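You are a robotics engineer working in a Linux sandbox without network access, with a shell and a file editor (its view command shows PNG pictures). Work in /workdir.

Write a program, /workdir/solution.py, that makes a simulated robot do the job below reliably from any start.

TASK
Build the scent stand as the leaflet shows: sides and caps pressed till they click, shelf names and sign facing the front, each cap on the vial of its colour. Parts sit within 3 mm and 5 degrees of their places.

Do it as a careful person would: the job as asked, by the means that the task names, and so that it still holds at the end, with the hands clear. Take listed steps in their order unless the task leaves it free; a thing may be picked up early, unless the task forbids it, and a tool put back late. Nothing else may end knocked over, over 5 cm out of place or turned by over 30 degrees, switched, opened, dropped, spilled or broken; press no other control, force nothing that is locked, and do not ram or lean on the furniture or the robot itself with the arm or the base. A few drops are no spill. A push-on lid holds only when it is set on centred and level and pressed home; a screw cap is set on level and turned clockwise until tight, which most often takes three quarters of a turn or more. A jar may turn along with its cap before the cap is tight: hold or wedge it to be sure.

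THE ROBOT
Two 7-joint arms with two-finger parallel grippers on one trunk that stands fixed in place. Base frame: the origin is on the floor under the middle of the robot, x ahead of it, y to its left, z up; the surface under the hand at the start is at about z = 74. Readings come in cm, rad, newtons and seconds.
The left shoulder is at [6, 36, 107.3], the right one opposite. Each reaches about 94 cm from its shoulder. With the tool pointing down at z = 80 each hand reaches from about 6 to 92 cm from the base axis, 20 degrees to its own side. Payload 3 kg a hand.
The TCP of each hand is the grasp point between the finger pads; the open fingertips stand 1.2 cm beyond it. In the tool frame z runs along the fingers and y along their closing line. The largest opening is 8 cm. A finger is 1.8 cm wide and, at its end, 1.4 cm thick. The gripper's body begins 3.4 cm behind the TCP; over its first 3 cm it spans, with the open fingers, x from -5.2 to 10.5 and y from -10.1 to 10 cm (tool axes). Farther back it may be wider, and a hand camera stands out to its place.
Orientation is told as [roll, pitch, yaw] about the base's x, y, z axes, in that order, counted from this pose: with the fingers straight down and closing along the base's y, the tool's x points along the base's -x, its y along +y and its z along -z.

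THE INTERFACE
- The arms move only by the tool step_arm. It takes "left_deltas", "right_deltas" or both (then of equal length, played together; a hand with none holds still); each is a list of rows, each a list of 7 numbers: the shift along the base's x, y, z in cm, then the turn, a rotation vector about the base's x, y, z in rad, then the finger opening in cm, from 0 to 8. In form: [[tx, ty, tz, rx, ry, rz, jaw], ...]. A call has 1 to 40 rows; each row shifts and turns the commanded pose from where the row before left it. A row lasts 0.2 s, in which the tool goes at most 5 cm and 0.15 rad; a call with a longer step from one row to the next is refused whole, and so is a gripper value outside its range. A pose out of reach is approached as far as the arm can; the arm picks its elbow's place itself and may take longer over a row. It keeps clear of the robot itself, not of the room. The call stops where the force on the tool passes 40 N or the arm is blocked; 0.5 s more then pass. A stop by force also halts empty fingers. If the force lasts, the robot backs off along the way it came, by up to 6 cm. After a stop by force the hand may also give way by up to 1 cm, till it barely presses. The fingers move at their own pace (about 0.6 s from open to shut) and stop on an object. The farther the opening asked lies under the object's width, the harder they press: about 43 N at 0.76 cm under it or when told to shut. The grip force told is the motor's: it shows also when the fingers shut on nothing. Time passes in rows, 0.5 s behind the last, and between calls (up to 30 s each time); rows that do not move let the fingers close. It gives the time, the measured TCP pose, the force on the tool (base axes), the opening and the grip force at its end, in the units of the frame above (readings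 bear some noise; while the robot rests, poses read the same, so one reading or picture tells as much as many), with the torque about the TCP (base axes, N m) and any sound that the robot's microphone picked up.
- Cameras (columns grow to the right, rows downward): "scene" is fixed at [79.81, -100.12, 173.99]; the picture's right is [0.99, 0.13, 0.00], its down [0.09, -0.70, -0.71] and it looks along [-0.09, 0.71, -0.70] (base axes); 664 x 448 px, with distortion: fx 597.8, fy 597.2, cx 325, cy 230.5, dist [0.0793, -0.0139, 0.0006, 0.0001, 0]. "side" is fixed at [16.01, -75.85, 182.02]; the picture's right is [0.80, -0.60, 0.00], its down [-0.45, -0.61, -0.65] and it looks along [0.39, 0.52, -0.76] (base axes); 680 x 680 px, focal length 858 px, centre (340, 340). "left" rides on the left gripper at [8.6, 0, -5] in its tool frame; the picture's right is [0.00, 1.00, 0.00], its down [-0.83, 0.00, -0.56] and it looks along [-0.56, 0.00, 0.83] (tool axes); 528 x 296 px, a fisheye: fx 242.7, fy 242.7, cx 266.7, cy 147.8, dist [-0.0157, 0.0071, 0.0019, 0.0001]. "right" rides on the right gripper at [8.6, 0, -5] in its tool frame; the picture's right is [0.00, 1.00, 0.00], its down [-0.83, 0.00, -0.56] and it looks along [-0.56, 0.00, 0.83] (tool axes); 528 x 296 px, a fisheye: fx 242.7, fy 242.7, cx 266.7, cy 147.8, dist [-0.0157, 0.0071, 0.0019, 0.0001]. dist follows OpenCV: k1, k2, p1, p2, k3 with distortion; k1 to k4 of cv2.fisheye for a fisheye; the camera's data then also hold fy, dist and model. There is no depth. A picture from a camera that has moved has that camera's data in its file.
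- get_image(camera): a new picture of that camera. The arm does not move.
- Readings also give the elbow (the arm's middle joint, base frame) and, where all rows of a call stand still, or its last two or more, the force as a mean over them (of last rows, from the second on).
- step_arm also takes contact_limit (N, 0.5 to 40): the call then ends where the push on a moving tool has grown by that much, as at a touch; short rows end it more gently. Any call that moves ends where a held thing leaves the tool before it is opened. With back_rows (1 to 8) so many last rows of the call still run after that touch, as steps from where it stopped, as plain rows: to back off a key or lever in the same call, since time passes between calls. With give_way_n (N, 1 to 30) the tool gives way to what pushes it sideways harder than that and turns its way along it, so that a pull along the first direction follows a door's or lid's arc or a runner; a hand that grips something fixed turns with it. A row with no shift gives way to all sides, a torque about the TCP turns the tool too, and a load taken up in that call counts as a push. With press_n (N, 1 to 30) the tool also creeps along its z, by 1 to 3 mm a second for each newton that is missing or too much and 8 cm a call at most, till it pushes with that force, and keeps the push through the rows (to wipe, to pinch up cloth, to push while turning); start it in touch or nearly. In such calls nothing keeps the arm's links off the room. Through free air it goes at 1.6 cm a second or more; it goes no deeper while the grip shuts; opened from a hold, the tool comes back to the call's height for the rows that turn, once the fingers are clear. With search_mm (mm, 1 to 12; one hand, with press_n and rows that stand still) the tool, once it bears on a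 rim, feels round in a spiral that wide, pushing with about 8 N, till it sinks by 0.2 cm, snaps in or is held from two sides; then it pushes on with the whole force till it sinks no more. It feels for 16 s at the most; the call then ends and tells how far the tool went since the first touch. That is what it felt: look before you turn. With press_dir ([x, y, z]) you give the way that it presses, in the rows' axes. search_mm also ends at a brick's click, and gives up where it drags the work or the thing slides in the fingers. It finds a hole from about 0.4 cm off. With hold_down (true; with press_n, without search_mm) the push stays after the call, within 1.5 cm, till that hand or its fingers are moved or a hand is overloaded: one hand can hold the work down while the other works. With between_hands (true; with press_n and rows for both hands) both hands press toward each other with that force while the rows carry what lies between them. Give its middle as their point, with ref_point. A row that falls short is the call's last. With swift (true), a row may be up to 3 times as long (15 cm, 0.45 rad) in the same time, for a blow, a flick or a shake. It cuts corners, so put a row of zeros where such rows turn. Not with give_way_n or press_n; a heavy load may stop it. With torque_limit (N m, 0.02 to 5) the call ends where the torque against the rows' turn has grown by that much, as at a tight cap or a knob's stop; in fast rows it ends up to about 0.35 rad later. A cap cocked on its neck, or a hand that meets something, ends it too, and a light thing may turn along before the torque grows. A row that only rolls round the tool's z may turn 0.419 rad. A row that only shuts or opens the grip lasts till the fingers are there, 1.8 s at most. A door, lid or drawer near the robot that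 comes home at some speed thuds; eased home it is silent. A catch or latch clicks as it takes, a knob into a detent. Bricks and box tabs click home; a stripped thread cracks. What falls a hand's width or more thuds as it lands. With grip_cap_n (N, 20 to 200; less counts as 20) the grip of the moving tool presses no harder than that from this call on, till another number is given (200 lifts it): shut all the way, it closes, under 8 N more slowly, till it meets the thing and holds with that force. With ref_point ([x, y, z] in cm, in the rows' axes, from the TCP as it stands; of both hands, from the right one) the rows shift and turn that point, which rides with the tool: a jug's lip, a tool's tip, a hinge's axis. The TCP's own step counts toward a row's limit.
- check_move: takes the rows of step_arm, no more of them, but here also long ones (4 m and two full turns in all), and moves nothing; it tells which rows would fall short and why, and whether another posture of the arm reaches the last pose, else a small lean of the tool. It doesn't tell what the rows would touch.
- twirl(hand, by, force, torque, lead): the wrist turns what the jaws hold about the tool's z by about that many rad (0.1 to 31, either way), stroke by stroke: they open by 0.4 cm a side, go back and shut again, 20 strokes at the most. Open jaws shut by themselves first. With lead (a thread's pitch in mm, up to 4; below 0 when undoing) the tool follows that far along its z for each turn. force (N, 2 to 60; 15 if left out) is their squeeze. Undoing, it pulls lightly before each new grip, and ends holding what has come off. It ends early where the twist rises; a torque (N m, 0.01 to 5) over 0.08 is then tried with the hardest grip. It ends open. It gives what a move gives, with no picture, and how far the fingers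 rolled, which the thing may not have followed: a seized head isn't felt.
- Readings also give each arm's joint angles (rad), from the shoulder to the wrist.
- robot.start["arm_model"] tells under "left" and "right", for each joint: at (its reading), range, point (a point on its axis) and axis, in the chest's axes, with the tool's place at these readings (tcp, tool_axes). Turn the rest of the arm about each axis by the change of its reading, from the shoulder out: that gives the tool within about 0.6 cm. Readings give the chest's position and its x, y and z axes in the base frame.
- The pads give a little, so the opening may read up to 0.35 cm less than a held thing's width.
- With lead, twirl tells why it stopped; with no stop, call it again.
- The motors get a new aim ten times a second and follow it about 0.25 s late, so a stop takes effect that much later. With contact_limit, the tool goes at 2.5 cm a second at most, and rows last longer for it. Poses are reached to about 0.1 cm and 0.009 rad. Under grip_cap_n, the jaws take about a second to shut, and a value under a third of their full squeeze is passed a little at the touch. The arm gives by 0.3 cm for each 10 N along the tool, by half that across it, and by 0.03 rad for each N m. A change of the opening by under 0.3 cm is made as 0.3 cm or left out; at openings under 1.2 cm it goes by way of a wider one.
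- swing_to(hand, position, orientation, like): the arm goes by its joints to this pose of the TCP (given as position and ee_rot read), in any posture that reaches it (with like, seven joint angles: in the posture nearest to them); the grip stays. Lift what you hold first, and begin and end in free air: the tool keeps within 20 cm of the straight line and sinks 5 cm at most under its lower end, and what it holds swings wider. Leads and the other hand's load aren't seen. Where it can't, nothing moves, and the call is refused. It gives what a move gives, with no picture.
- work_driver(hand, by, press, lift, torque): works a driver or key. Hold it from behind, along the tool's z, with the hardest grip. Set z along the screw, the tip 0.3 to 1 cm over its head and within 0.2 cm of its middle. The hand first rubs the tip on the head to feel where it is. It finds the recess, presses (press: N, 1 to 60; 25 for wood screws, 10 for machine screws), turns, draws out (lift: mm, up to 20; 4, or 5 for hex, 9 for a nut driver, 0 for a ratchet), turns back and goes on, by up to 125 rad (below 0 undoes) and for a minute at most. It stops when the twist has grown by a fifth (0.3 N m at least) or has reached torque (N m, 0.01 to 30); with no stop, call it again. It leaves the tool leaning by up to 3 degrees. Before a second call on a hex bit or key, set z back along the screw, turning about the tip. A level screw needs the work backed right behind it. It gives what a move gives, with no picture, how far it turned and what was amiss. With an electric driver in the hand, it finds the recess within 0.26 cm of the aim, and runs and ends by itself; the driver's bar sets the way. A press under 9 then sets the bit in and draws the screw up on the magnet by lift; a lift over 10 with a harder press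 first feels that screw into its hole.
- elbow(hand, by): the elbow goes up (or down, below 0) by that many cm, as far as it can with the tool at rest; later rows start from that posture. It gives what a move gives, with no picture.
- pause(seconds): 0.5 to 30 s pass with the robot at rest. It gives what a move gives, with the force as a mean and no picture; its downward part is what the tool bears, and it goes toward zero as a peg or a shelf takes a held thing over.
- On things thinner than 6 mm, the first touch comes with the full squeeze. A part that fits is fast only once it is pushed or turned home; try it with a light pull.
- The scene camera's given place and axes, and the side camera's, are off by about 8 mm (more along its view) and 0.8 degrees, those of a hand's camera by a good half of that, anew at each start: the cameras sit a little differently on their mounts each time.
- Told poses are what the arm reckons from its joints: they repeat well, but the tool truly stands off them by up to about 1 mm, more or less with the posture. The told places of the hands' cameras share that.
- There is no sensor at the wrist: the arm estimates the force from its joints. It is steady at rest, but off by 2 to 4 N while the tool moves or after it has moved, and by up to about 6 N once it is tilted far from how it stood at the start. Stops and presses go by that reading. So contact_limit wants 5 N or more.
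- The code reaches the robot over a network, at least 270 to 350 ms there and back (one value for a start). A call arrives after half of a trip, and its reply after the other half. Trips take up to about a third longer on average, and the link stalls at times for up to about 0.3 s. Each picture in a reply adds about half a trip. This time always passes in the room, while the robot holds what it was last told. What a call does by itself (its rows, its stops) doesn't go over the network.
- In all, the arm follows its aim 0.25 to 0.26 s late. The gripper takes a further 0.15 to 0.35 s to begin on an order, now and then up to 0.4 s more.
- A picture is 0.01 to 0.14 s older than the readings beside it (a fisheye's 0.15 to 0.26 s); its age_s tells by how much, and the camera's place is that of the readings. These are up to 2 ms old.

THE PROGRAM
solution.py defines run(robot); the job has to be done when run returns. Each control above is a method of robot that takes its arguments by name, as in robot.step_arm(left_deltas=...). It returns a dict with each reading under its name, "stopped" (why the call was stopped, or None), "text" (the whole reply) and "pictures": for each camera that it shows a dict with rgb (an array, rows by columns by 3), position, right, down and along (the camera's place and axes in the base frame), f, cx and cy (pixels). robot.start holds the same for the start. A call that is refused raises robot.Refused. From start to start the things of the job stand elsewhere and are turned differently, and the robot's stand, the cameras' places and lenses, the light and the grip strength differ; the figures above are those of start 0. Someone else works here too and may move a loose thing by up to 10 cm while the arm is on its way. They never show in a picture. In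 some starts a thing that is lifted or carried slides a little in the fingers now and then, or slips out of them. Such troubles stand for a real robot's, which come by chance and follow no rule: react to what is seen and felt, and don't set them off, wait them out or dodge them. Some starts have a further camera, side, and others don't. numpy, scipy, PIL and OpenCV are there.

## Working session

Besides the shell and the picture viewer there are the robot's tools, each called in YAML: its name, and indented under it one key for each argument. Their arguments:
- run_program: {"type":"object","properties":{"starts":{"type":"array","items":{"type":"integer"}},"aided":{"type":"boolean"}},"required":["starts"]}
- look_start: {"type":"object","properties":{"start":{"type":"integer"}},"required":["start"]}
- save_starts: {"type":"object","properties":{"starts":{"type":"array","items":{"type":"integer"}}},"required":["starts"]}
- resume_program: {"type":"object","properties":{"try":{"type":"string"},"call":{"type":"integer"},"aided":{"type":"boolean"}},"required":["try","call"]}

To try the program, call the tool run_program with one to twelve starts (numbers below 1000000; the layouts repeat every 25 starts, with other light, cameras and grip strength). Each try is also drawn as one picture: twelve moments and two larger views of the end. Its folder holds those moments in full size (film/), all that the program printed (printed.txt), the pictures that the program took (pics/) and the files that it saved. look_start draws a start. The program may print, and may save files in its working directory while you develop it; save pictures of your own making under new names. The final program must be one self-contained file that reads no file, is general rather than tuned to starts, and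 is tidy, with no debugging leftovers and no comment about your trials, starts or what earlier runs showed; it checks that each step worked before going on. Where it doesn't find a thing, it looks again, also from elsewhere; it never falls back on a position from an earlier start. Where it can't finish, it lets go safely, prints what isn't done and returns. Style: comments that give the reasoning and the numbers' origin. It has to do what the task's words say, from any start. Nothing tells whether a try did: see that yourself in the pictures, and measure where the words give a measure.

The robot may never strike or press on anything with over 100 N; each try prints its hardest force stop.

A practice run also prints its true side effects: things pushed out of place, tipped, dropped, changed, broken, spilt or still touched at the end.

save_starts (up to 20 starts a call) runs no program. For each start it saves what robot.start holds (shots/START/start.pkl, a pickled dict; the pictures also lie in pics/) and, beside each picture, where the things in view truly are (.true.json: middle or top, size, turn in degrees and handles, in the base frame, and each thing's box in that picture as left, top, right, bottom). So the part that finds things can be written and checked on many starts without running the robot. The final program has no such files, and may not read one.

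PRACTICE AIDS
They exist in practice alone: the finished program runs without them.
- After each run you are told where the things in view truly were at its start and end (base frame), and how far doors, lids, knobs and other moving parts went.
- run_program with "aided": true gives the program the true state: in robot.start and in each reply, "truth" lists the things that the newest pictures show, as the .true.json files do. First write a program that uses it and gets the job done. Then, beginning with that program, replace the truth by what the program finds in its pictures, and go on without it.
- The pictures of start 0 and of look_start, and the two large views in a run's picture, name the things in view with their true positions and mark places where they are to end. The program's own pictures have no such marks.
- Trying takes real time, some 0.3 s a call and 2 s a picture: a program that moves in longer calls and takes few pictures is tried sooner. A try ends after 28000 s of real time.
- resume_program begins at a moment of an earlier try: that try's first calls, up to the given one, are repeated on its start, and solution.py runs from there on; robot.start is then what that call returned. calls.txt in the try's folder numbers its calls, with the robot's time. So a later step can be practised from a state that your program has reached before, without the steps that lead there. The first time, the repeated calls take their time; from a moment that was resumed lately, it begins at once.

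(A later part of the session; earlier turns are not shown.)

```bash
cd /workdir && ls && wc -l src/*.py && cat src/80_job.py
```

```text
__pycache__
build.sh
ev.sh
exp
lg.sh
mont.py
par.sh
pics
resume.txt
runs
shots
solution.py
src
start0
sumry.sh
truth.py
up.py
v
   129 src/10_geometry.py
   298 src/20_parts.py
   134 src/25_gripper.py
   285 src/30_sight.py
   309 src/35_finder.py
   245 src/50_arm.py
   330 src/60_planner.py
   257 src/70_scene.py
   412 src/80_job.py
  2399 total
# ---------------------------------------------------------------------------
# Handling the parts
# ---------------------------------------------------------------------------

class Hands(Scene):
    """Taking, setting down and mounting one part; each step checks itself and raises Trouble if it failed."""

    HOVER = 6.0   # a part is looked at from at least this far above its grip
    LIGHT = 8     # N; twice the error of the force estimate
    PRESS = 30    # N; the most that the robot's own press gives
    SEATED = 0.5  # cm; a part that is not home lies at least twice this off it, on a peg or a rim

    def __init__(self, robot):
        super().__init__(robot)
        self.subject = None  # the part that is being handled

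    def approach(self, arm, tool, height):
        """Bring the tool to at least `height` above a pose, in the posture that was planned for it."""
        self.travel(arm, shifted(tool, height * UP))
        arm.lift_elbow()

    def hover_over(self, thing, arm, grip, tool):
        """Bring the fingers over a thing, look at it, and give `tool` corrected by what is seen."""
        self.subject, believed, arm.jaw = thing, thing.pose, grip.opening
        self.approach(arm, tool, self.HOVER)
        if not self.refit([thing], [self.look(arm)]):
            raise Trouble(f'the {thing.name} is not where it was')
        thing.pose[2, 3] = (thing.pose[2, 3] + believed[2, 3]) / 2  # one view from above tells heights poorly
        return thing.pose @ inverse(believed) @ tool

    def descend(self, arm, tool, to):
        """Move level till over a tool pose, then down to `to` cm above it."""
        self.move(arm, shifted(tool, max(to, arm.aim[2, 3] - tool[2, 3]) * UP), shifted(tool, to * UP), pace=0.3)

    def reach_for(self, thing, plan):
        """Bring the open fingers to their places at a thing, and give the tool's pose there."""
        arm, tool = plan.arm, self.hover_over(thing, plan.arm, plan.grip, plan.pick)
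        near = shifted(tool, 2.5 * unit(UP - tool[2, 1] * tool[:3, 1]))  # the last bit goes along the pads
        self.descend(arm, near, self.HOVER - 2.5)
        self.move(arm, near, tool, pace=0.3, contact_limit=Arm.TOUCH)
        return tool

    def drag(self, thing, plan):
        arm, way = plan.arm, (plan.goal - thing.pose)[:3, 3]
        arm.feel(shifted(self.reach_for(thing, plan), -0.8 * UP))
        arm.press(self.LIGHT, 5)
        arm.press(self.LIGHT, 20, way)
        thing.pose = shifted(thing.pose, way)
        self.rise(arm)
        self.check_left(arm, thing)

    def check_left(self, arm, thing):
        """Look at what a hand has just left on the table."""
        if not self.refit([thing], [self.look(arm)]):
            raise Trouble(f'the {thing.name} did not stay where it was left')

    def take(self, thing, plan):
        arm = plan.arm
        self.shut(arm, thing, plan.grip, self.reach_for(thing, plan))
        try:
            self.move(arm, shifted(arm.aim, 2.5 * UP), pace=0.25)
            gripped = thing.pose
            self.see_load(arm)
            if thing.gap_to(gripped) > 0.9:
                raise Trouble(f'the {thing.name} has slid in the fingers')
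        except Trouble:  # here it can still go back to where it came from
            if arm.load:
                self.lower(arm)
            raise

    def shut(self, arm, thing, grip, tool):
        # Shut at full speed, a finger would strike the part; steps of 0.45 cm make the touch gentle.
        opening = arm.set_jaw(*(grip.width + np.array([0.9, 0.45, 0])), 0)
        if not -0.7 < opening - grip.width < 0.4:  # the pads give
            arm.set_jaw(max(grip.opening, opening))
            raise Trouble(f'the fingers missed the {thing.name}')
        off = (inverse(arm.pose) @ tool)[:3, 3] * (1, 0, 1)  # along y the fingers have centred it
        arm.load, arm.hold, arm.grip = thing, pose(off) @ inverse(tool) @ thing.pose, grip

    def let_go(self, arm):
        arm.load = None
        arm.set_jaw(arm.grip.opening)
        self.rise(arm)

    def lower(self, arm):
        """Let a load down till it touches something, and let go of it."""
        arm.feel(shifted(arm.aim, (TABLE + FINGERTIP - arm.aim[2, 3]) * UP))
        arm.load.pose = arm.pose @ arm.hold
        self.let_go(arm)

    def rise(self, arm):
        arm.relax()
        self.move(arm, shifted(arm.aim, self.HOVER * UP), pace=0.3)

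    def see_load(self, arm):
        """Correct the pose in which an arm holds its load; give the view, and whether the load was recognised."""
        view = self.look(arm)
        arm.load.pose = view.tool @ arm.hold
        arm.load.pose, support = held_pose(arm.load, view, self.things(arm.load))
        arm.hold = inverse(view.tool) @ arm.load.pose
        return view, support > 0.33

    def aimed(self, arm, goal):
        """The tool pose that brings what the arm holds to `goal`; a round thing keeps its spin."""
        if arm.load.round:
            goal = goal @ pose(axes=about('z', heading_of((inverse(goal) @ arm.aim @ arm.hold)[:3, 0])))
        return goal @ inverse(arm.hold)

    def set_down(self, plan):
        arm, thing = plan.arm, plan.arm.load
        self.approach(arm, plan.place, 3)
        self.see_load(arm)
        tool = self.aimed(arm, plan.goal)
        self.descend(arm, tool, 3)
        arm.feel(shifted(tool, -0.3 * UP))
        thing.pose = tool @ arm.hold
        self.let_go(arm)
        self.check_left(arm, thing)

    def put_away(self, arm):
        """Set down what an arm holds: upright if the grip allows that, else as it hangs from the fingers."""
        thing, others = arm.load, self.things(arm.load)
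        for axes in (None, FINGERS_DOWN @ arm.hold[:3, :3]):
            plan = self.planner.staging(thing, others, *self.planner.holding(arm), self.when_due(thing), axes)
            if plan:
                return self.set_down(plan)
        self.travel(arm, self.planner.over_open_table(arm, others))
        self.lower(arm)
        raise Trouble(f'the {thing.name} had to be put down anyhow')

    def hand_over(self, plan):
        """Pass a part to the other hand, which stands it upright."""
        giver, taker, thing = plan.arm, self.other(plan.arm), plan.arm.load
        self.travel(giver, plan.place)
        self.see_load(giver)
        tool, taker.jaw = thing.pose @ plan.second.tool, plan.second.opening
        way = taker.way_out(tool)
        self.fly(taker, way[-1])
        try:
            self.move(taker, way[0], backed(tool, 4), pace=0.5)
            self.move(taker, tool, pace=0.3, contact_limit=Arm.TOUCH)
            self.shut(taker, thing, plan.second, tool)
            giver.load = None
            giver.set_jaw(plan.grip.opening)
        finally:  # whichever hand is empty has to leave the way it came
            empty = giver if taker.load else taker
            self.move(empty, backed(empty.aim, 4), *empty.way_out(empty.aim)[[0, -1]], pace=0.4)
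        self.put_away(taker)

    def line_up(self, arm):
        """Bring what an arm holds just above its home, by sight; give the tool pose that has it home."""
        part = arm.load
        for _ in range(3):
            view, recognised = self.see_load(arm)
            if not recognised:
                raise Trouble(f'the {part.name} has shifted in the fingers')
            if part.kind == 'shelf':  # right under the camera, its outline could pass for an edge of the stand
                view.paint(view.usable, apply(part.pose, part.shape.skin + 0.15 * part.shape.normals), 0)
            if not self.refit(self.stand, [view]):
                raise Trouble('the stand is not seen where it was')
            if part.round:  # a vial has 0.1 cm of play in its pocket, a shelf a little less on its pegs
                fit([view], [Body(part.bearers, (0.08, 0.08, 0.03, 0.002, 0.002, 0.005))], self.things(), (4, 3))
            tool = self.aimed(arm, part.home)
            error = np.linalg.norm((tool - arm.aim)[:2, 3]) + 10 * np.linalg.norm(turn_between(arm.aim, tool))
            self.descend(arm, tool, part.depth + 1.5)
            if error < 0.5:  # a larger correction is worth a look of its own
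                break
        return tool

    def insert(self, plan):
        arm, part, clicks = plan.arm, plan.arm.load, self.link.clicks
        self.approach(arm, plan.place, part.depth + 2)
        tool = self.line_up(arm)

        def short():
            part.pose = arm.pose @ arm.hold
            arm.check_load()
            return arm.pose[2, 3] - tool[2, 3]

        # While it presses, the tool gives way sideways: else the tight fits jam.
        arm.feel(shifted(tool, -0.1 * UP))
        arm.press(self.LIGHT, 6, give_way_n=2)
        if short() > 0.6 * part.depth:  # it bears on the rim
            arm.press(10, 6, search_mm=4)
        if not -0.8 < short() < 0.6 * part.depth:
            raise Trouble(f'the {part.name} did not go in')
        if self.link.clicks == clicks if part.clicks else short() > 0.2:  # a shelf may bind on its pegs
            arm.press(self.PRESS, 12, give_way_n=2)
        part.pose, part.pushes, part.jammed = part.home, 0, False
        self.let_go(arm)
        view, seen = self.look(arm), part.at(part.home)
        self.refit(self.stand + [part], [view])
        body = Body([seen], np.repeat([0.3, 0.03], 3))
        fit([view], [body], self.things(part) + [seen], (8, 4, 3))
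        if part.clicks and self.link.clicks > clicks:
            part.mounted = True
        elif body.support < 0.5 or seen.gap_to(part.home) > self.SEATED:
            raise Trouble(f'the {part.name} does not sit in its place')
        elif not part.clicks:
            self.accept(part)

    def accept(self, part):
        """A part that does not click sits in its place: it is mounted if its writing faces the front."""
        self.tell_faces(part, [], 'xyz', part.home)
        if part.gap_to(part.home) < 1:
            part.pose, part.mounted = part.home, True

    def push_home(self, part):
        """Push a part that sits in its place with the fingertips till it clicks."""
        pushes, clicks = pushes_for(part), self.link.clicks
        stances = self.planner.stances(part, self.things(part), pushes)
        plan = self.planner.join(pushes, stances, stances, part.home)
        if not plan:
            raise Trouble(f'no hand can get at the {part.name} to press it')
        arm, tool = plan.arm, self.hover_over(part, plan.arm, plan.grip, plan.pick)
        self.descend(arm, tool, 3)
        arm.feel(shifted(tool, -0.1 * UP))
        arm.press(self.PRESS, 10, give_way_n=2)
        for _ in range(6):  # 0.1 cm more adds about 3 N, till the robot's own limit of 40 N stops it
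            if self.link.clicks > clicks or arm.step([[0, 0, -0.1, 0, 0, 0, 0]])['stopped']:
                break
        proud = (arm.pose - part.home @ plan.grip.tool)[2, 3] > 0.3  # the task's tolerance
        self.rise(arm)
        part.pushes += 1
        # What is down and has borne the hardest push twice can only have clicked before, unheard among other noises.
        if self.link.clicks > clicks or part.pushes >= 2 and not proud:
            part.pose, part.mounted = part.home, True
        elif proud:
            part.jammed = True
            raise Trouble(f'the {part.name} has jammed')


# ---------------------------------------------------------------------------
# The job
# ---------------------------------------------------------------------------

class Job(Hands):
    ATTEMPTS = 8  # at one step
    STEPS = 12    # for one part: it may have to be cleared of others, stood up, brought nearer, mounted and pushed
    FAIR = 0.35   # a plan that scores less is worth looking for a detour

    @property
    def undone(self):
        return [part for part in self.parts if not part.mounted]

    def carry_out(self, part, plan, finish):
        fallen = not part.upright
        self.take(part, plan)
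        finish(plan)
        if fallen:  # it may have lain on the mark that tells its faces apart
            self.review(part.middle, [part])

    def set_aside(self, part):
        """Move a part into the open: upright, or else as it lies, or else on any face.  Tell whether a hand could."""
        others = self.things(part)
        picks = self.planner.picks(part, others)
        for axes in (None, part.pose[:3, :3], *FACES):
            plan = self.planner.staging(part, others, *picks, self.when_due(part), axes)
            if plan:
                self.carry_out(part, plan, self.set_down)
                return True
        return False

    def slide(self, part):
        """Slide a part to where it is easier to take, unless it stands as tall as a vial; tell whether a hand could."""
        low = np.ptp(apply(part.pose, part.shape.skin)[:, 2]) < VIAL_HEIGHT - 0.5
        plan = low and self.planner.dragging(part, self.things(part))
        if plan:
            self.drag(part, plan)
        return bool(plan)

    def make_room(self, part):
        """Set a part aside if the growing stand would put it out of the gripper's reach."""
        def access():
            return [self.planner.picks(part, things)[1].scores.max(initial=0)
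                    for things in (self.things(part), self.when_due(part))]

        now, later = access()
        if max(now, later) < self.FAIR and part.kind == 'shelf' and self.slide(part):  # by its pockets
            now, later = access()
        if later < min(0.5, now):
            self.set_aside(part)

    def best_plan(self, part):
        """A plan that takes a part home; or else one that stands it where such a plan is to be had."""
        others = self.things(part)
        plan = self.planner.homeward(part, others)(part.pose) if part.upright else None
        if plan and plan.score > self.FAIR:
            return plan, self.insert
        picks = self.planner.picks(part, others)
        detour = self.planner.staging(part, others, *picks, others)
        if plan and not (detour and detour.score > plan.score + 0.15):
            return plan, self.insert
        passing = None if detour and (part.upright or detour.score > 0.5) else self.planner.hand_over(part, *picks)
        if passing and not (detour and detour.score > passing.score):
            return passing, self.hand_over
        return detour, self.set_down

    def clear_around(self, part):
        """No hand can do anything with a part where it lies: move it, or a loose neighbour, into the open."""
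        def gap(thing):
            return part.shape.distance(apply(inverse(part.pose) @ thing.pose, thing.shape.skin)).min()

        near = sorted((thing for thing in self.undone if gap(thing) < 12), key=gap)  # the part itself comes first
        # The first one that frees a grip, once those before it are gone too, is surely in the way.
        freeing = (thing for count, thing in enumerate(near, 1)
                   if self.planner.picks(part, self.things(*near[:count]))[0])
        blocking, touching = next(freeing, None), [thing for thing in near[1:] if gap(thing) < 0.5]
        if not (blocking and self.set_aside(blocking) or self.slide(part) or any(map(self.set_aside, touching))):
            raise Trouble(f'no hand can get at the {part.name}')

    def advance(self):
        """Bring the first part that is not mounted one step nearer to it."""
        part, *later = self.undone
        self.subject = part
        if part.gap_to(part.home) < self.SEATED * (1 + part.clicks) and not part.jammed:
            if part.clicks:
                self.push_home(part)
            else:
                self.accept(part)
            return
        # What has fallen on the part would be lifted with it, and what lies on the stand would be built in.
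        if any(self.set_aside(thing) for thing in later if beneath(part, thing) or beneath(thing, part.at(part.home))):
            return
        plan, finish = self.best_plan(part)
        if plan:
            self.carry_out(part, plan, finish)
        else:
            self.clear_around(part)

    def empty_hands(self):
        for arm in self.arms:
            if arm.load:
                self.rise(arm)
                self.put_away(arm)

    def clear_hands(self):
        """Park both arms.  A wrist may have wound itself up: rows can't undo that, a swing in free air can."""
        for arm in self.arms:
            try:
                arm.relax()
                self.park(arm)
            except Trouble:
                with suppress(Trouble):
                    arm.go(shifted(arm.aim, 15 * UP), pace=0.4)
        for arm in self.arms:
            with suppress(Trouble):
                arm.swing(arm.parking, arm.usual_joints)

    def recover(self):
        """After trouble: set down what is still held, get the hands clear, and see anew where things are."""
        if not self.planner or self.board.pose is None:  # the survey starts anew
            self.clear_hands()
            return
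        self.shunned += [arm.aim for arm in self.arms]
        subject = self.subject or self.board
        centre = self.board.middle if subject.pose is None else subject.middle
        lost = [thing for thing in self.undone if thing.pose is None or thing is subject and thing not in self.loads]
        try:
            self.empty_hands()
        finally:
            self.clear_hands()
        self.review(centre, lost)

    def persist(self, step, *arguments):
        """Do a step, and after trouble set things right and do it again."""
        for attempt in range(self.ATTEMPTS):
            try:
                if attempt:
                    self.recover()
                return step(*arguments)
            except Trouble:
                if attempt == self.ATTEMPTS - 1:
                    raise
        return None

    def prepare(self):
        self.persist(self.survey)
        for part in self.parts:
            self.persist(self.make_room, part)

    def build(self):
        """Mount the parts in the leaflet's order, then look the stand over; what is amiss is mounted again."""
        steps = Counter()
        while self.undone:
            part = self.undone[0]
            steps[part] += 1
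            if steps[part] > self.STEPS:
                raise Trouble(f'the {part.name} would not go to its place')
            self.persist(self.advance)
            if not self.undone:
                self.subject = None
                self.persist(self.review, self.board.middle)

    def leave(self):
        """End with nothing in the hands and both away from the table."""
        for _ in range(self.ATTEMPTS):
            with suppress(Trouble):
                self.empty_hands()
        self.clear_hands()


def run(robot):
    job = Job(robot)
    try:
        job.prepare()
        job.build()
    except Exception as trouble:  # whatever it is, what is left undone has to be told
        left = ', '.join(part.name for part in job.undone) or 'the last look at the stand'
        print(f'Stopped: {trouble}.  Not done: {left}.')
    finally:
        job.leave()
```

```bash
cd /workdir && cat src/60_planner.py src/25_gripper.py
```

```text
# ---------------------------------------------------------------------------
# Planning: which hand takes a part how, and the way there
# ---------------------------------------------------------------------------

class Relief:
    """The height of the highest thing over each spot.  What clears it can also come straight down."""

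    STEP = 0.2
    TILE = lattice((-0.3, -0.3, 0), (0.3, 0.3, 0), 1)  # fills the space between skin samples

    def __init__(self, room, things):
        size = np.round((AREA[1] - AREA[0]) / self.STEP).astype(int) + 1
        heights = np.zeros(size, np.float32)
        solids = []
        for thing in things:
            if np.abs(thing.pose[2, :3]).max() > 0.99:
                solids += [apply(thing.pose, corners) for corners in thing.shape.hulls]
            else:  # it slopes
                solids += list(apply(thing.pose, thing.shape.skin)[:, None] + self.TILE)
        for solid in sorted(solids, key=lambda solid: solid[:, 2].max()):
            outline = np.round((solid[:, :2] - AREA[0]) / self.STEP).astype(np.int32)[:, ::-1]
            cv2.fillConvexPoly(heights, cv2.convexHull(outline), float(solid[:, 2].max()))
        clutter = cv2.resize(np.float32(room.clutter), tuple(size[::-1]), interpolation=cv2.INTER_NEAREST)
        self.grown = {0: np.maximum(heights, clutter * (clutter > TABLE))}

    def cells(self, points):
        cells = ((points[..., :2] - AREA[0]) / self.STEP + 0.5).astype(int)
        cells = np.clip(cells, 0, np.array(self.grown[0].shape) - 1)
        return cells[..., 0], cells[..., 1]

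    def shortfall(self, points, margin):
        """How far each set of points must rise to keep `margin` beside things and half of it above them."""
        if margin not in self.grown:
            width = 2 * int(np.ceil(margin / self.STEP - 0.3)) + 1
            disc = cv2.getStructuringElement(cv2.MORPH_ELLIPSE, (width, width))
            self.grown[margin] = cv2.dilate(self.grown[0], disc) + margin / 2
        return (self.grown[margin][self.cells(points)] - points[..., 2]).max(axis=-1)

    def room_for(self, points, margins):
        """For each set of points, the share of the margins that it keeps."""
        kept = np.ones(len(points), bool)
        share = np.zeros(len(points))
        for margin in margins:
            kept[kept] = self.shortfall(points[kept], margin) < 0
            share += kept / len(margins)
        return share

    def distance_to(self, height):
        """For each spot, how far it is from anything that reaches above a height."""
        return ndimage.distance_transform_edt(self.grown[0] <= height) * self.STEP


# For each arm and grip: the best tool pose; its score, which is the tightest of its margins, below 0 if there
# is no such pose and 1 if all are ample; and its merit, which also tells ample ones apart.
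Stances = namedtuple('Stances', 'tools scores merits')
# An arm takes a part with a grip at the tool pose `pick` and brings the tool to `place`, and so the part to
# `goal`.  If there is a `second` grip, the other hand takes it over there.
Plan = namedtuple('Plan', 'score arm grip pick place goal second', defaults=(None, None))


class Planner:
    FINGER_MARGINS = (0.15, 0.35, 0.55)       # the fingers' shape is known well,
    BODY_MARGINS = (0.2, 0.4, 0.6, 1.0, 1.6)  # the body's and the forearm's less so
    TRAVEL_MARGIN = 3.0
    TRAVEL_FLOOR = TABLE + VIAL_HEIGHT + 1  # clears a vial that someone has moved into the way
    STEEPEST = 56  # degrees from the vertical; beyond it the gripper's body meets the table
    STAGE = np.array([[30, -40], [70, 40]])  # where parts may be set down: both hands reach most of it
    MEETING = np.array([50, 0, 115])         # where parts change hands: a gripper's width above the finished stand

    def __init__(self, arms, room, shunned):
        self.arms, self.room, self.shunned = arms, room, shunned

    def mishaps(self, tools):
        """For each tool pose, how often something went wrong within 3 cm and 30 degrees of it, at any height."""
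        gaps = [tools - shunned for shunned in self.shunned]
        return sum((np.linalg.norm(gap[..., :2, 3], axis=-1) < 3)
                   & (np.linalg.norm(gap[..., :3, :3], axis=(-2, -1)) < 0.7) for gap in gaps)

    def gripper_room(self, tools, opening, around, with_thing):
        """The share of its margins that the gripper keeps; only the fingers may come near the thing itself."""
        fingers, body = carried(tools, finger_points(opening)), carried(tools, BODY_POINTS)
        off_table = (fingers[..., 2].min(axis=1) > TABLE + 0.17) & (body[..., 2].min(axis=1) > TABLE + 0.3)
        return off_table * np.minimum(around.room_for(fingers, self.FINGER_MARGINS),
                                      with_thing.room_for(body, self.BODY_MARGINS))

    def forearm_room(self, tools, arm, relief):
        forearm = arm.forearm_points(tools, arm.SWAY)
        return relief.room_for(forearm, self.BODY_MARGINS) * (forearm[..., 2].min(axis=1) > TABLE + 1)

    def stances(self, thing, others, grips):
        """How well each arm can hold a thing with each of the grips, where it stands among the others."""
        spins = np.array([pose(axes=about('z', spin)) for spin in (range(0, 360, 15) if thing.round else [0])])
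        tools = thing.pose @ spins @ np.array([grip.tool for grip in grips])[:, None]
        tilt = tilt_of(-tools[..., :3, 2])
        # The fingers close level, as far as the part lets them: a round one always does, to within half a spin.
        worth = (tilt < self.STEEPEST) & (np.abs(tools[..., 2, 1]) < (0.13 if thing.round else 0.63))
        eases, rooms = np.full((2, len(self.arms), *worth.shape), -1.0)
        for ease, arm in zip(eases, self.arms):
            ease[worth] = np.minimum(arm.ease(tools[worth]), arm.ease(tools[worth] + pose(5 * UP, np.zeros((3, 3)))))
        worth &= eases.max(axis=0) > 0
        openings = np.array([grip.opening for grip in grips])[:, None]
        around, with_thing = Relief(self.room, others), Relief(self.room, others + [thing])
        for opening in np.unique(openings[worth.any(axis=1)]):
            these = worth & (openings == opening)
            rooms[:, these] = in_batches(self.gripper_room, tools[these], 200, opening, around, with_thing)
        for room, ease, arm in zip(rooms, eases, self.arms):
            these = (room > 0) & (ease > 0)
            room[these] = np.minimum(room[these], in_batches(self.forearm_room, tools[these], 200, arm, with_thing))
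        scores = np.minimum(np.minimum(eases, 1), rooms)
        merits = scores + 0.1 * np.minimum(eases, 2) + 0.1 * rooms - 0.3 * (tilt / 60) ** 2
        merits -= 0.6 * self.mishaps(tools)  # what is in the way there may be unknown, so another stance is tried first
        merits[scores <= 0] = -np.inf
        best = (*np.indices(merits.shape[:2]), merits.argmax(axis=2))
        return Stances(tools[best[1:]], scores[best], merits[best])

    def join(self, grips, picks, places, goal):
        """The best plan in which one arm keeps one grip from pick to place, or None."""
        scores = np.minimum(picks.scores, places.scores)
        if scores.max(initial=0) <= 0:
            return None
        merits = scores + picks.merits + places.merits - [2 * grip.flaw for grip in grips]
        best = np.unravel_index(merits.argmax(), merits.shape)
        return Plan(scores[best], self.arms[best[0]], grips[best[1]], picks.tools[best], places.tools[best], goal)

    def homeward(self, thing, others):
        """A function that gives the best plan from any pose of a thing to its home; only firm grips will do."""
        grips = [grip for grip in grips_for(thing.at(thing.home)) if grip.flaw < 0.8]
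        places = self.stances(thing.at(thing.home), others, grips)
        if places.scores.max() <= 0:
            return lambda start: None
        grips, places = self.feasible(grips, places)
        return lambda start: self.join(grips, self.stances(thing.at(start), others, grips), places, thing.home)

    @staticmethod
    def feasible(grips, stances):
        kept = np.flatnonzero(stances.scores.max(axis=0) > 0)
        return [grips[k] for k in kept], Stances(*(values[:, kept] for values in stances))

    def picks(self, thing, others):
        """The grips with which a thing can be taken where it is, and their stances."""
        grips = grips_for(thing)
        return self.feasible(grips, self.stances(thing, others, grips))

    def holding(self, arm):
        """The same for a thing that an arm holds already.  The fingertips may touch down just before it does."""
        scores = np.array([[1 if other is arm else -np.inf] for other in self.arms])
        grip = arm.grip._replace(tool=backed(inverse(arm.hold), 0.3))
        return [grip], Stances(np.array([[arm.aim]] * 2), scores, scores)

    def staging(self, thing, others, grips, picks, then, axes=None):
        """The best plan to set a thing down on a free spot; or None.

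        It stands upright and can go home from there, among the things that will be there `then`.
        If it is to rest as in `axes` instead, it need only be possible to take it again.
        """
        def retaking(spot):
            stances = self.stances(thing.at(spot), then, grips)
            return self.join(grips, stances, stances, spot)

        rest = resting(thing.shape, np.eye(3) if axes is None else axes)
        if not any(tilt_of(-rest[:3, :3] @ grip.tool[:3, 2]) < self.STEEPEST or thing.round for grip in grips):
            return None
        relief = Relief(self.room, others + then + [thing])
        yaws = [0] if thing.round and rest[2, 2] > 0.9 else range(0, 360, 45)
        spots = np.array([pose(spot, about('z', yaw)) @ rest
                          for spot in plane(self.STAGE, 0, 2.5).reshape(-1, 3) for yaw in yaws])
        feet = carried(spots, thing.shape.skin[::7])
        free, open_air = (relief.distance_to(height)[relief.cells(feet)].min(axis=1) for height in (TABLE, TABLE + 5))
        inland = self.room.from_edge(feet).min(axis=1)
        fits = (free > 2) & (inland > 4)
        # Roomy spots first; then those from which it can't topple off the table, before the robot and near its home.
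        cost = (np.linalg.norm(spots[:, :2, 3] - (thing.home[:2, 3] + (40, 0)) / 2, axis=1) / 4 - np.minimum(free, 5)
                - np.minimum(open_air, 12) / 2 - np.minimum(inland, 2 * thing.shape.high[2]) / 2)
        onward = self.homeward(thing, then) if axes is None else retaking
        best = None
        for count, spot in enumerate(spots[fits][np.argsort(cost[fits])][:200:3]):
            legs = [self.join(grips, picks, self.stances(thing.at(spot), others, grips), spot)]
            legs += [onward(spot)] if legs[0] else []
            if all(legs) and (best is None or min(leg.score for leg in legs) > best.score):
                best = legs[0]._replace(score=min(leg.score for leg in legs))
            if best and best.score > 0.75 - 0.02 * count:  # the longer the search, the less is asked
                break
        return best

    def dragging(self, thing, others):
        """A plan that slides a thing, by up to 9 cm, to where it can be taken best; or None."""
        def access(place):
            return self.picks(thing.at(place), others)[1].merits.max(initial=0)

        drags, relief, options = drags_for(thing), Relief(self.room, others), []
        picks = self.stances(thing, others, drags)
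        points, margin = apply(thing.pose, thing.shape.skin), 0.4
        if relief.shortfall(points, margin) > 0:  # it touches something already
            points, margin = core_of(thing), 0
        for heading in range(0, 360, 30):
            shifts = spaced(0.5, 9, 0.5)[:, None] * about('z', heading)[:, 0]
            way = points + shifts[:, None]
            free = (relief.shortfall(way, margin) < 0) & (self.room.from_edge(way).min(axis=1) > 2)
            for shift in shifts[np.minimum.accumulate(free)][::-6]:
                goal = shifted(thing.pose, shift)
                plan = self.join(drags, picks, self.stances(thing.at(goal), others, drags), goal)
                if plan:  # a tight stance and a long way count against it
                    options.append((access(goal) + min(plan.score - 0.5, 0) - 0.01 * np.linalg.norm(shift), plan))
        merit, plan = best_of(options)
        return plan if merit > access(thing.pose) else None

    def over_open_table(self, arm, things):
        """A tool pose, pointing down, over the spot within an arm's reach that is farthest from everything."""
        relief, spots = Relief(self.room, things), plane(self.STAGE, TABLE + 10, 2.5).reshape(-1, 3)
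        tools = np.array([pose(spot, FINGERS_DOWN) for spot in spots])
        usable = (arm.ease(tools) > 0.5) * (self.room.from_edge(spots) > 10)
        return tools[np.argmax(usable * relief.distance_to(TABLE)[relief.cells(spots)])]

    def hand_over(self, thing, grips, picks):
        """The best plan to pass a thing to the other hand so that this can stand it upright; or None."""
        if not grips:
            return None
        upright = resting(thing.shape, np.eye(3))
        seconds = [grip._replace(tool=pose(axes=about('z', spin)) @ grip.tool) for grip in plain_grips(thing.shape)
                   if tilt_of(-grip.tool[:3, 2]) < 41 and abs(grip.tool[2, 1]) < 0.1
                   and apply(upright @ grip.tool, finger_points(grip.opening))[:, 2].min() > TABLE + 0.2
                   and apply(upright @ grip.tool, BODY_POINTS)[:, 2].min() > TABLE + 1
                   for spin in (range(0, 360, 15) if thing.round else [0])]
        firsts = np.argwhere(picks.scores > 0)
        tools = inverse(thing.pose) @ picks.tools[tuple(firsts.T)]
        facing = -tools[:, :3, 2] @ np.array([grip.tool[:3, 2] for grip in seconds]).T
        merits = ((picks.merits[tuple(firsts.T)] - [grips[k].flaw for k in firsts[:, 1]])[:, None]
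                  - [grip.flaw + (tilt_of(-grip.tool[:3, 2]) / 60) ** 2 for grip in seconds] + np.minimum(facing, 0.6))
        pairs = np.argwhere(facing > 0.15)  # hands less than 100 degrees apart bring the forearms too near
        # Neighbouring pairs fail alike, so chance spreads the trials, the better pairs tending to come first.
        order = np.argsort(-merits[tuple(pairs.T)] - np.random.default_rng(0).gumbel(0, 0.12, len(pairs)))
        for first, second in pairs[order[:1500]]:
            (arm, index), grip = firsts[first], seconds[second]
            hands = (tools[first], grips[index]), (grip.tool, grip)
            if all(self.apart(*one, other[1], [backed(other[0], by) for by in (0, 2, 5, 10)])
                   for one, other in (hands, hands[::-1])):
                goal = self.meeting(thing, self.arms[::1 - 2 * arm], hands)
                if goal is not None:
                    return Plan(picks.scores[arm, index], self.arms[arm], grips[index], picks.tools[arm, index],
                                goal @ tools[first], goal, grip)
        return None

    @staticmethod
    def apart(tool, grip, other_grip, other_tools):
        """Whether an open gripper, at each of `other_tools`, keeps clear of one that is shut with `grip` at `tool`."""
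        frames = inverse(tool) @ np.array(other_tools)
        # Both arms are good to 0.1 cm; the bodies' shapes are known less well than the fingers'.
        for points, margin in ((finger_points(other_grip.opening), 0.3), (BODY_POINTS, 1.0)):
            points = carried(frames, points)
            if any(box_distance(points, *box).min() < max(margin, least)
                   for boxes, least in ((finger_boxes(grip.width), 0), (BODY_BOXES, 0.7)) for box in boxes):
                return False
        return True

    def meeting(self, thing, arms, hands):
        """The pose in which two arms best hold a thing between them, each coming from its own side; or None."""
        goals = np.tile(np.eye(4), (1500, 1, 1))
        goals[:, :3, :3] = Rotation.random(len(goals), 0).as_matrix()
        goals[:, :3, 3] = self.MEETING - goals[:, :3, :3] @ thing.shape.middle
        merits = np.min([np.minimum(arm.ease(goals @ tool), -3 * arm.sign * (goals @ tool)[:, 1, 2] - 1)
                         for arm, (tool, _) in zip(arms, hands)], axis=0)
        for goal in goals[np.argsort(-merits)[:min(6, np.sum(merits > 0.4))]]:
            ways = [arm.way_out(goal @ tool) for arm, (tool, _) in zip(arms, hands)]
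            if all(arm.ease(way).min() > 0.3 and self.apart(goal @ other[0], other[1], own[1], way)
                   for arm, way, own, other in zip(arms, ways, hands, hands[::-1])):
                return goal
        return None

    @staticmethod
    def bulk(arm, tools, load=np.zeros((0, 3)), opening=8.0):
        """Points of gripper, load and forearm, for each of an array of tool poses on the way."""
        return np.hstack([carried(tools, np.vstack([BODY_POINTS, finger_points(opening), load])),
                          arm.forearm_points(tools, arm.STRAY)])

    def route(self, arm, goal, things, load):
        """Waypoints that take the tool over everything to `goal`, or to as near above it as is clear.

        Where a leaning tool would straighten the wrist on the way, it is carried pointing down.
        """
        relief, at, routes = Relief(self.room, things), arm.way(arm.aim, goal)[0], []
        for fractions in ((), (0.5,), (0.2, 0.8)):
            stops = [pose(tool[:3, 3], turn(swing_between(tool[:3, 2], -UP)) @ tool[:3, :3])
                     for tool in map(at, fractions)]
            waypoints, ease = [arm.aim], 0
            for stop in stops + [goal]:
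                corners, tools = self.leg(arm, waypoints[-1], stop, relief, load)
                waypoints, ease = waypoints + corners, min(ease, arm.ease(tools).min())
            if ease > -0.1:
                return waypoints
            routes.append((ease - 0.1 * len(stops), waypoints))
        return max(routes, key=lambda route: route[0])[1]

    def leg(self, arm, start, end, relief, load):
        """The corners of a taut string over all that is in the way, and the poses along it."""
        tools = np.array(list(map(arm.way(start, end)[0], np.linspace(0, 1, 41))))
        points = self.bulk(arm, tools, load, arm.jaw)
        rise = np.maximum(relief.shortfall(points, self.TRAVEL_MARGIN), self.TRAVEL_FLOOR - points[..., 2].min(axis=1))
        heights = tools[:, 2, 3] + np.maximum(rise, 0)
        corners = [0]
        while corners[-1] < len(tools) - 1:
            rest = heights[corners[-1] + 1:] - heights[corners[-1]]
            slopes = rest / np.arange(1, len(rest) + 1)
            corners.append(corners[-1] + 1 + np.flatnonzero(slopes > slopes.max() - 0.03)[-1])
        tools[:, 2, 3] = np.interp(range(len(tools)), corners, heights[corners])
        return list(tools[corners]), tools

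    def viewpoint(self, points, things, arms, distances, normal, unlike):
        """The arm and tool pose that see some points best: near, unhidden, and face on to `normal`; or None.

        The view is kept apart from the earlier views in `unlike`.
        """
        middle, relief = points.mean(axis=0), Relief(self.room, things)
        best = 0, None
        for arm in arms:
            tools = np.array([arm.looking(middle - distance * tool_axes(heading, lean) @ arm.sight, heading, lean)
                              for heading in range(0, 360, 20) for lean in (-25, -10, 5, 20) for distance in distances])
            tools = tools[(arm.ease(tools) > 0.5) & (self.mishaps(tools) < 2)]
            bulk = self.bulk(arm, tools)
            clear = (relief.shortfall(bulk, self.TRAVEL_MARGIN) < 0) & (bulk[..., 2].min(axis=1) > self.TRAVEL_FLOOR)
            for tool in tools[clear]:
                eye = apply(tool, arm.told_mount[:3, 3])
                merit = (1 if normal is None else unit(eye - middle) @ normal) / np.linalg.norm(eye - middle)
                for view in unlike:
                    merit *= min(1, np.linalg.norm(turn_between(view.tool, tool)) / 1.8 + 0.05)
                if merit > best[0]:
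                    merit *= 0.05 + 0.95 * unhidden(eye, points, things).mean() ** 2
                    best = max(best, (merit, (arm, tool)), key=lambda option: option[0])
        return best[1]


# ---------------------------------------------------------------------------
# The gripper's shape (from the robot's description and its own pictures), and how it can hold each part
# ---------------------------------------------------------------------------

FINGERTIP = 1.2  # beyond the TCP


def finger_boxes(opening):
    """Both fingers, in the tool frame: the slim end, then the shank that thickens outward."""
    inner = opening / 2
    pieces = ((0.9, 1.4, -0.6, FINGERTIP), (1.0, 2.0, -1.5, -0.6), (1.1, 2.6, -3.4, -1.5))
    return [((-half_width, y, back), (half_width, y + thickness, front))
            for half_width, thickness, back, front in pieces for y in (inner, -inner - thickness)]


BODY_BOXES = (((-2.2, -10.3, -6.0), (2.2, 10.3, -3.4)),    # the body widens toward the wrist
              ((-3.2, -10.3, -11.0), (3.2, 10.3, -6.0)),
              ((-5.4, -2.0, -8.6), (0, 2.0, -4.6)),        # the box on its back
              ((7.4, -1.5, -8.5), (11.4, 1.5, -4.9)),      # the camera
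              ((0, -1.5, -10.5), (10.5, 1.5, -7.0)),       # the camera's stalk
              ((-4.6, -4.6, -24.0), (4.6, 4.6, -11.0)))    # flange and last link
# In the forearm's frame: the wrist's housing, the cheek that passes it on one side, and the forearm proper.
FOREARM_BOXES = (((-5, -5, -5), (5, 3, 5)), ((-22, 3, -5), (5, 13, 5)), ((-36, -5.5, -5.5), (-18, 5.5, 5.5)))


def surface(boxes, step):
    """Points on the faces of boxes."""
    grids = [lattice(low, high, step) for low, high in boxes]
    return np.vstack([grid[box_distance(grid, *box) > -1e-6] for grid, box in zip(grids, boxes)])


@cache
def finger_points(opening):
    return surface(finger_boxes(opening), 0.7)


BODY_POINTS = np.vstack([surface(BODY_BOXES[:-1], 1.1), surface(BODY_BOXES[-1:], 2.5)])
FOREARM_POINTS = surface(FOREARM_BOXES, 2.5)

# The tool's pose in the part's frame; the opening to come in with; the part's width there; and
# how good a grip it is, 0 being the best.
Grip = namedtuple('Grip', 'tool opening width flaw')
PLAY = 1.3  # the fingers come in opened this much wider than the part

# Where a part can be held: a point between the pads, the part's axis along which they close, its width there,
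# how far beyond the TCP that point may lie (the fingertips must stay off the table), and the flaw.
SITES = {
    # Best is the third step: it is over the tenon, so a press does not tip the side, and near the middle of its weight.
    # The second step and the post leave the arm more freedom.  A fallen side is taken by an edge or a corner.
    'side': [((0, 2.7, 6.8), 'x', 1.2, (0,), 0),
             ((0, -2.4, 3.8), 'x', 1.2, (0,), 0.45),
             ((0, 7.8, 12.4), 'x', 1.2, (0,), 0.7),
             ((0, -2.4, 1.925), 'z', 5.85, (0.8, 1.1), 0.8),
             ((0, 7.8, 10.5), 'y', 1.8, (0.8, 1.1), 0.9),
             ((0, -7.6, 0.925), 'z', 1.85, (0.8, 1.1), 1.2),
             *(((0, y, 0.9), 'x', 1.2, (0,), 1.0) for y in (-7.5, 0, 7.5))],
    # Off its middle, a plank's weight twists it in the pads.  One that stands on edge is taken by its faces.
    'shelf': [*(((x, 0, 0.9), 'y', 4.8, (0.55, 0.75, 0.95, 1.15), (x / 7) ** 2) for x in (-6.8, -3.4, 0, 3.4, 6.8)),
              *(((x, 0, 0.9), 'z', 1.8, (0, 1.7), (x / 7) ** 2) for x in (-6.8, 0, 6.8))],
    # By its faces, upright or upside down; or, fallen flat, by its edges.
    'sign': [*(((x, 0, z), 'y', 1.8, (0,), 0.15 * (z - 2.4) + (x / 7) ** 2)
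               for x in (-6, -3, 0, 3, 6) for z in (2.4, 3.0, 3.6)),
             *(((x, 0, 0.7), 'y', 1.8, (0,), 0.8 + (x / 7) ** 2) for x in (-6, 0, 6)),
             *(((x, 0, 2.1), 'z', 4.2, (0.55, 0.85), (x / 7) ** 2) for x in (-6, -3, 0, 3, 6))],
    # Round parts are held across; one that has fallen over may also be taken by its ends.
    'vial': [*(((0, 0, z), 'y', 3.0, (back,), 0.15 * abs(z - 3) + 0.4 * (z < 2))
               for z, back in ((3, 0.2), (3.3, 0.3), (3.5, 0.5), (1.2, 0.2))),
             ((0, 0, VIAL_HEIGHT / 2), 'z', VIAL_HEIGHT, (0.2,), 1.0)],
    'cap': [((0, 0, 0.9), 'y', 2.7, (0.5, 0.65, 0.8, 0.95), 0),
            ((0, 0, 0.9), 'z', CAP_HEIGHT, (0.2,), 1.0),
            *(((0, 0, z), 'y', 2.7, (0.95,), 0.5) for z in (0.45, 1.35))]}
CLOSING_ALONG = {'x': tool_axes(90), 'y': tool_axes(0), 'z': about('x', 90) @ tool_axes(0)}


@cache
def plain_grips(shape):
    """Grips at the SITES from all round, but for those in which the gripper would run into the part."""
    grips = []
    for point, axis, width, backs, flaw in SITES[shape.kind]:
        rolls = (0, 180) if shape.boxes or axis == 'z' else (0,)  # across a round part, its own spin gives the other
        for back, lean, roll in itertools.product(backs, range(-180, 180, 5), rolls):
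            axes = CLOSING_ALONG[axis] @ about('y', lean) @ about('z', roll)
            grip = Grip(pose(point - back * axes[:, 2], axes), width + PLAY, width, flaw + 0.5 * (back - backs[0]))
            gripper = np.vstack([finger_points(grip.opening), BODY_POINTS[::3]])
            if shape.distance(apply(grip.tool, gripper)).min() > 0.25:
                grips.append(grip)
    return grips


def pocket_grips(shape, leans, ends):
    """A shelf can be pinched from pocket to pocket, which needs no room beside it and lets the tool lean out
    to a far one; or, less firmly, from a pocket to one of its `ends`."""
    wall = np.sqrt(POCKET_RADIUS ** 2 - 0.9 ** 2)  # where a finger's two corners meet a pocket's wall
    inner, outer, end = POCKET_X - wall, POCKET_X + wall, shape.high[0]
    pinches = [(0, 2 * inner, 0.3)] + [(sign * (outer + end) / 2, end - outer, 1.2) for sign in ends]
    grips = []
    for (x, width, flaw), heading, lean in itertools.product(pinches, (90, -90), leans):
        axes = tool_axes(heading, lean)
        corner = np.array([x, 0, PLANK - POCKET_DEPTH + 0.15])  # the fingers' lowest corner just clears the floor
        tcp = corner + (0.9 * abs(axes[2, 0]) - 0.45 * axes[2, 2]) * UP - (FINGERTIP - 0.45) * axes[:, 2]
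        grips.append(Grip(pose(tcp, axes), width + 1.2, width, flaw + (lean / 35) ** 2))
    return grips


def grips_for(thing):
    """Leaning by over 20 degrees, a finger has only one corner in a pocket: a squeeze would drive it up the wall."""
    pockets = thing.kind == 'shelf' and tilt_of(thing.pose[:3, 2]) < 40  # it may lean on something
    return plain_grips(thing.shape) + (pocket_grips(thing.shape, range(-20, 21, 4), (-1, 1)) if pockets else [])


def touches(frame, point, headings, leans):
    """Ways to put the shut fingertips on a point of a part; they are laid out in `frame`, which has z up."""
    return [Grip(frame @ pose(point - FINGERTIP * axes[:, 2], axes), 0, 0, 0)
            for axes in itertools.starmap(tool_axes, itertools.product(headings, leans))]


def pushes_for(thing):
    """Shut fingertips on a cap's top, or on the peg that stands over the middle of a side's tenon."""
    point = np.array([0, PEG_YS[1], STEP_TOPS[1] + PEG]) if thing.kind == 'side' else CAP_HEIGHT * UP
    return touches(pose(), point, range(0, 360, 90), range(-20, 21, 5))


def drags_for(thing):
    """Ways to slide a part over the table.  Without a squeeze, one corner of each finger in a shelf's pockets
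    is enough; anything else follows the fingertips that bear on it, as they have more friction than the table."""
    if thing.kind == 'shelf' and thing.upright:
        return pocket_grips(thing.shape, range(-40, 41, 4), ())
    skin = apply(thing.pose, thing.shape.skin)
    middle = skin.mean(axis=0)
    under = np.linalg.norm((skin - middle)[:, :2], axis=1) < 1.6  # the fingertips span 3.2 cm
    top = skin[under, 2].max(initial=middle[2])
    return touches(inverse(thing.pose), np.r_[middle[:2], top + 0.5], range(0, 360, 15), range(-20, 21, 10))
```

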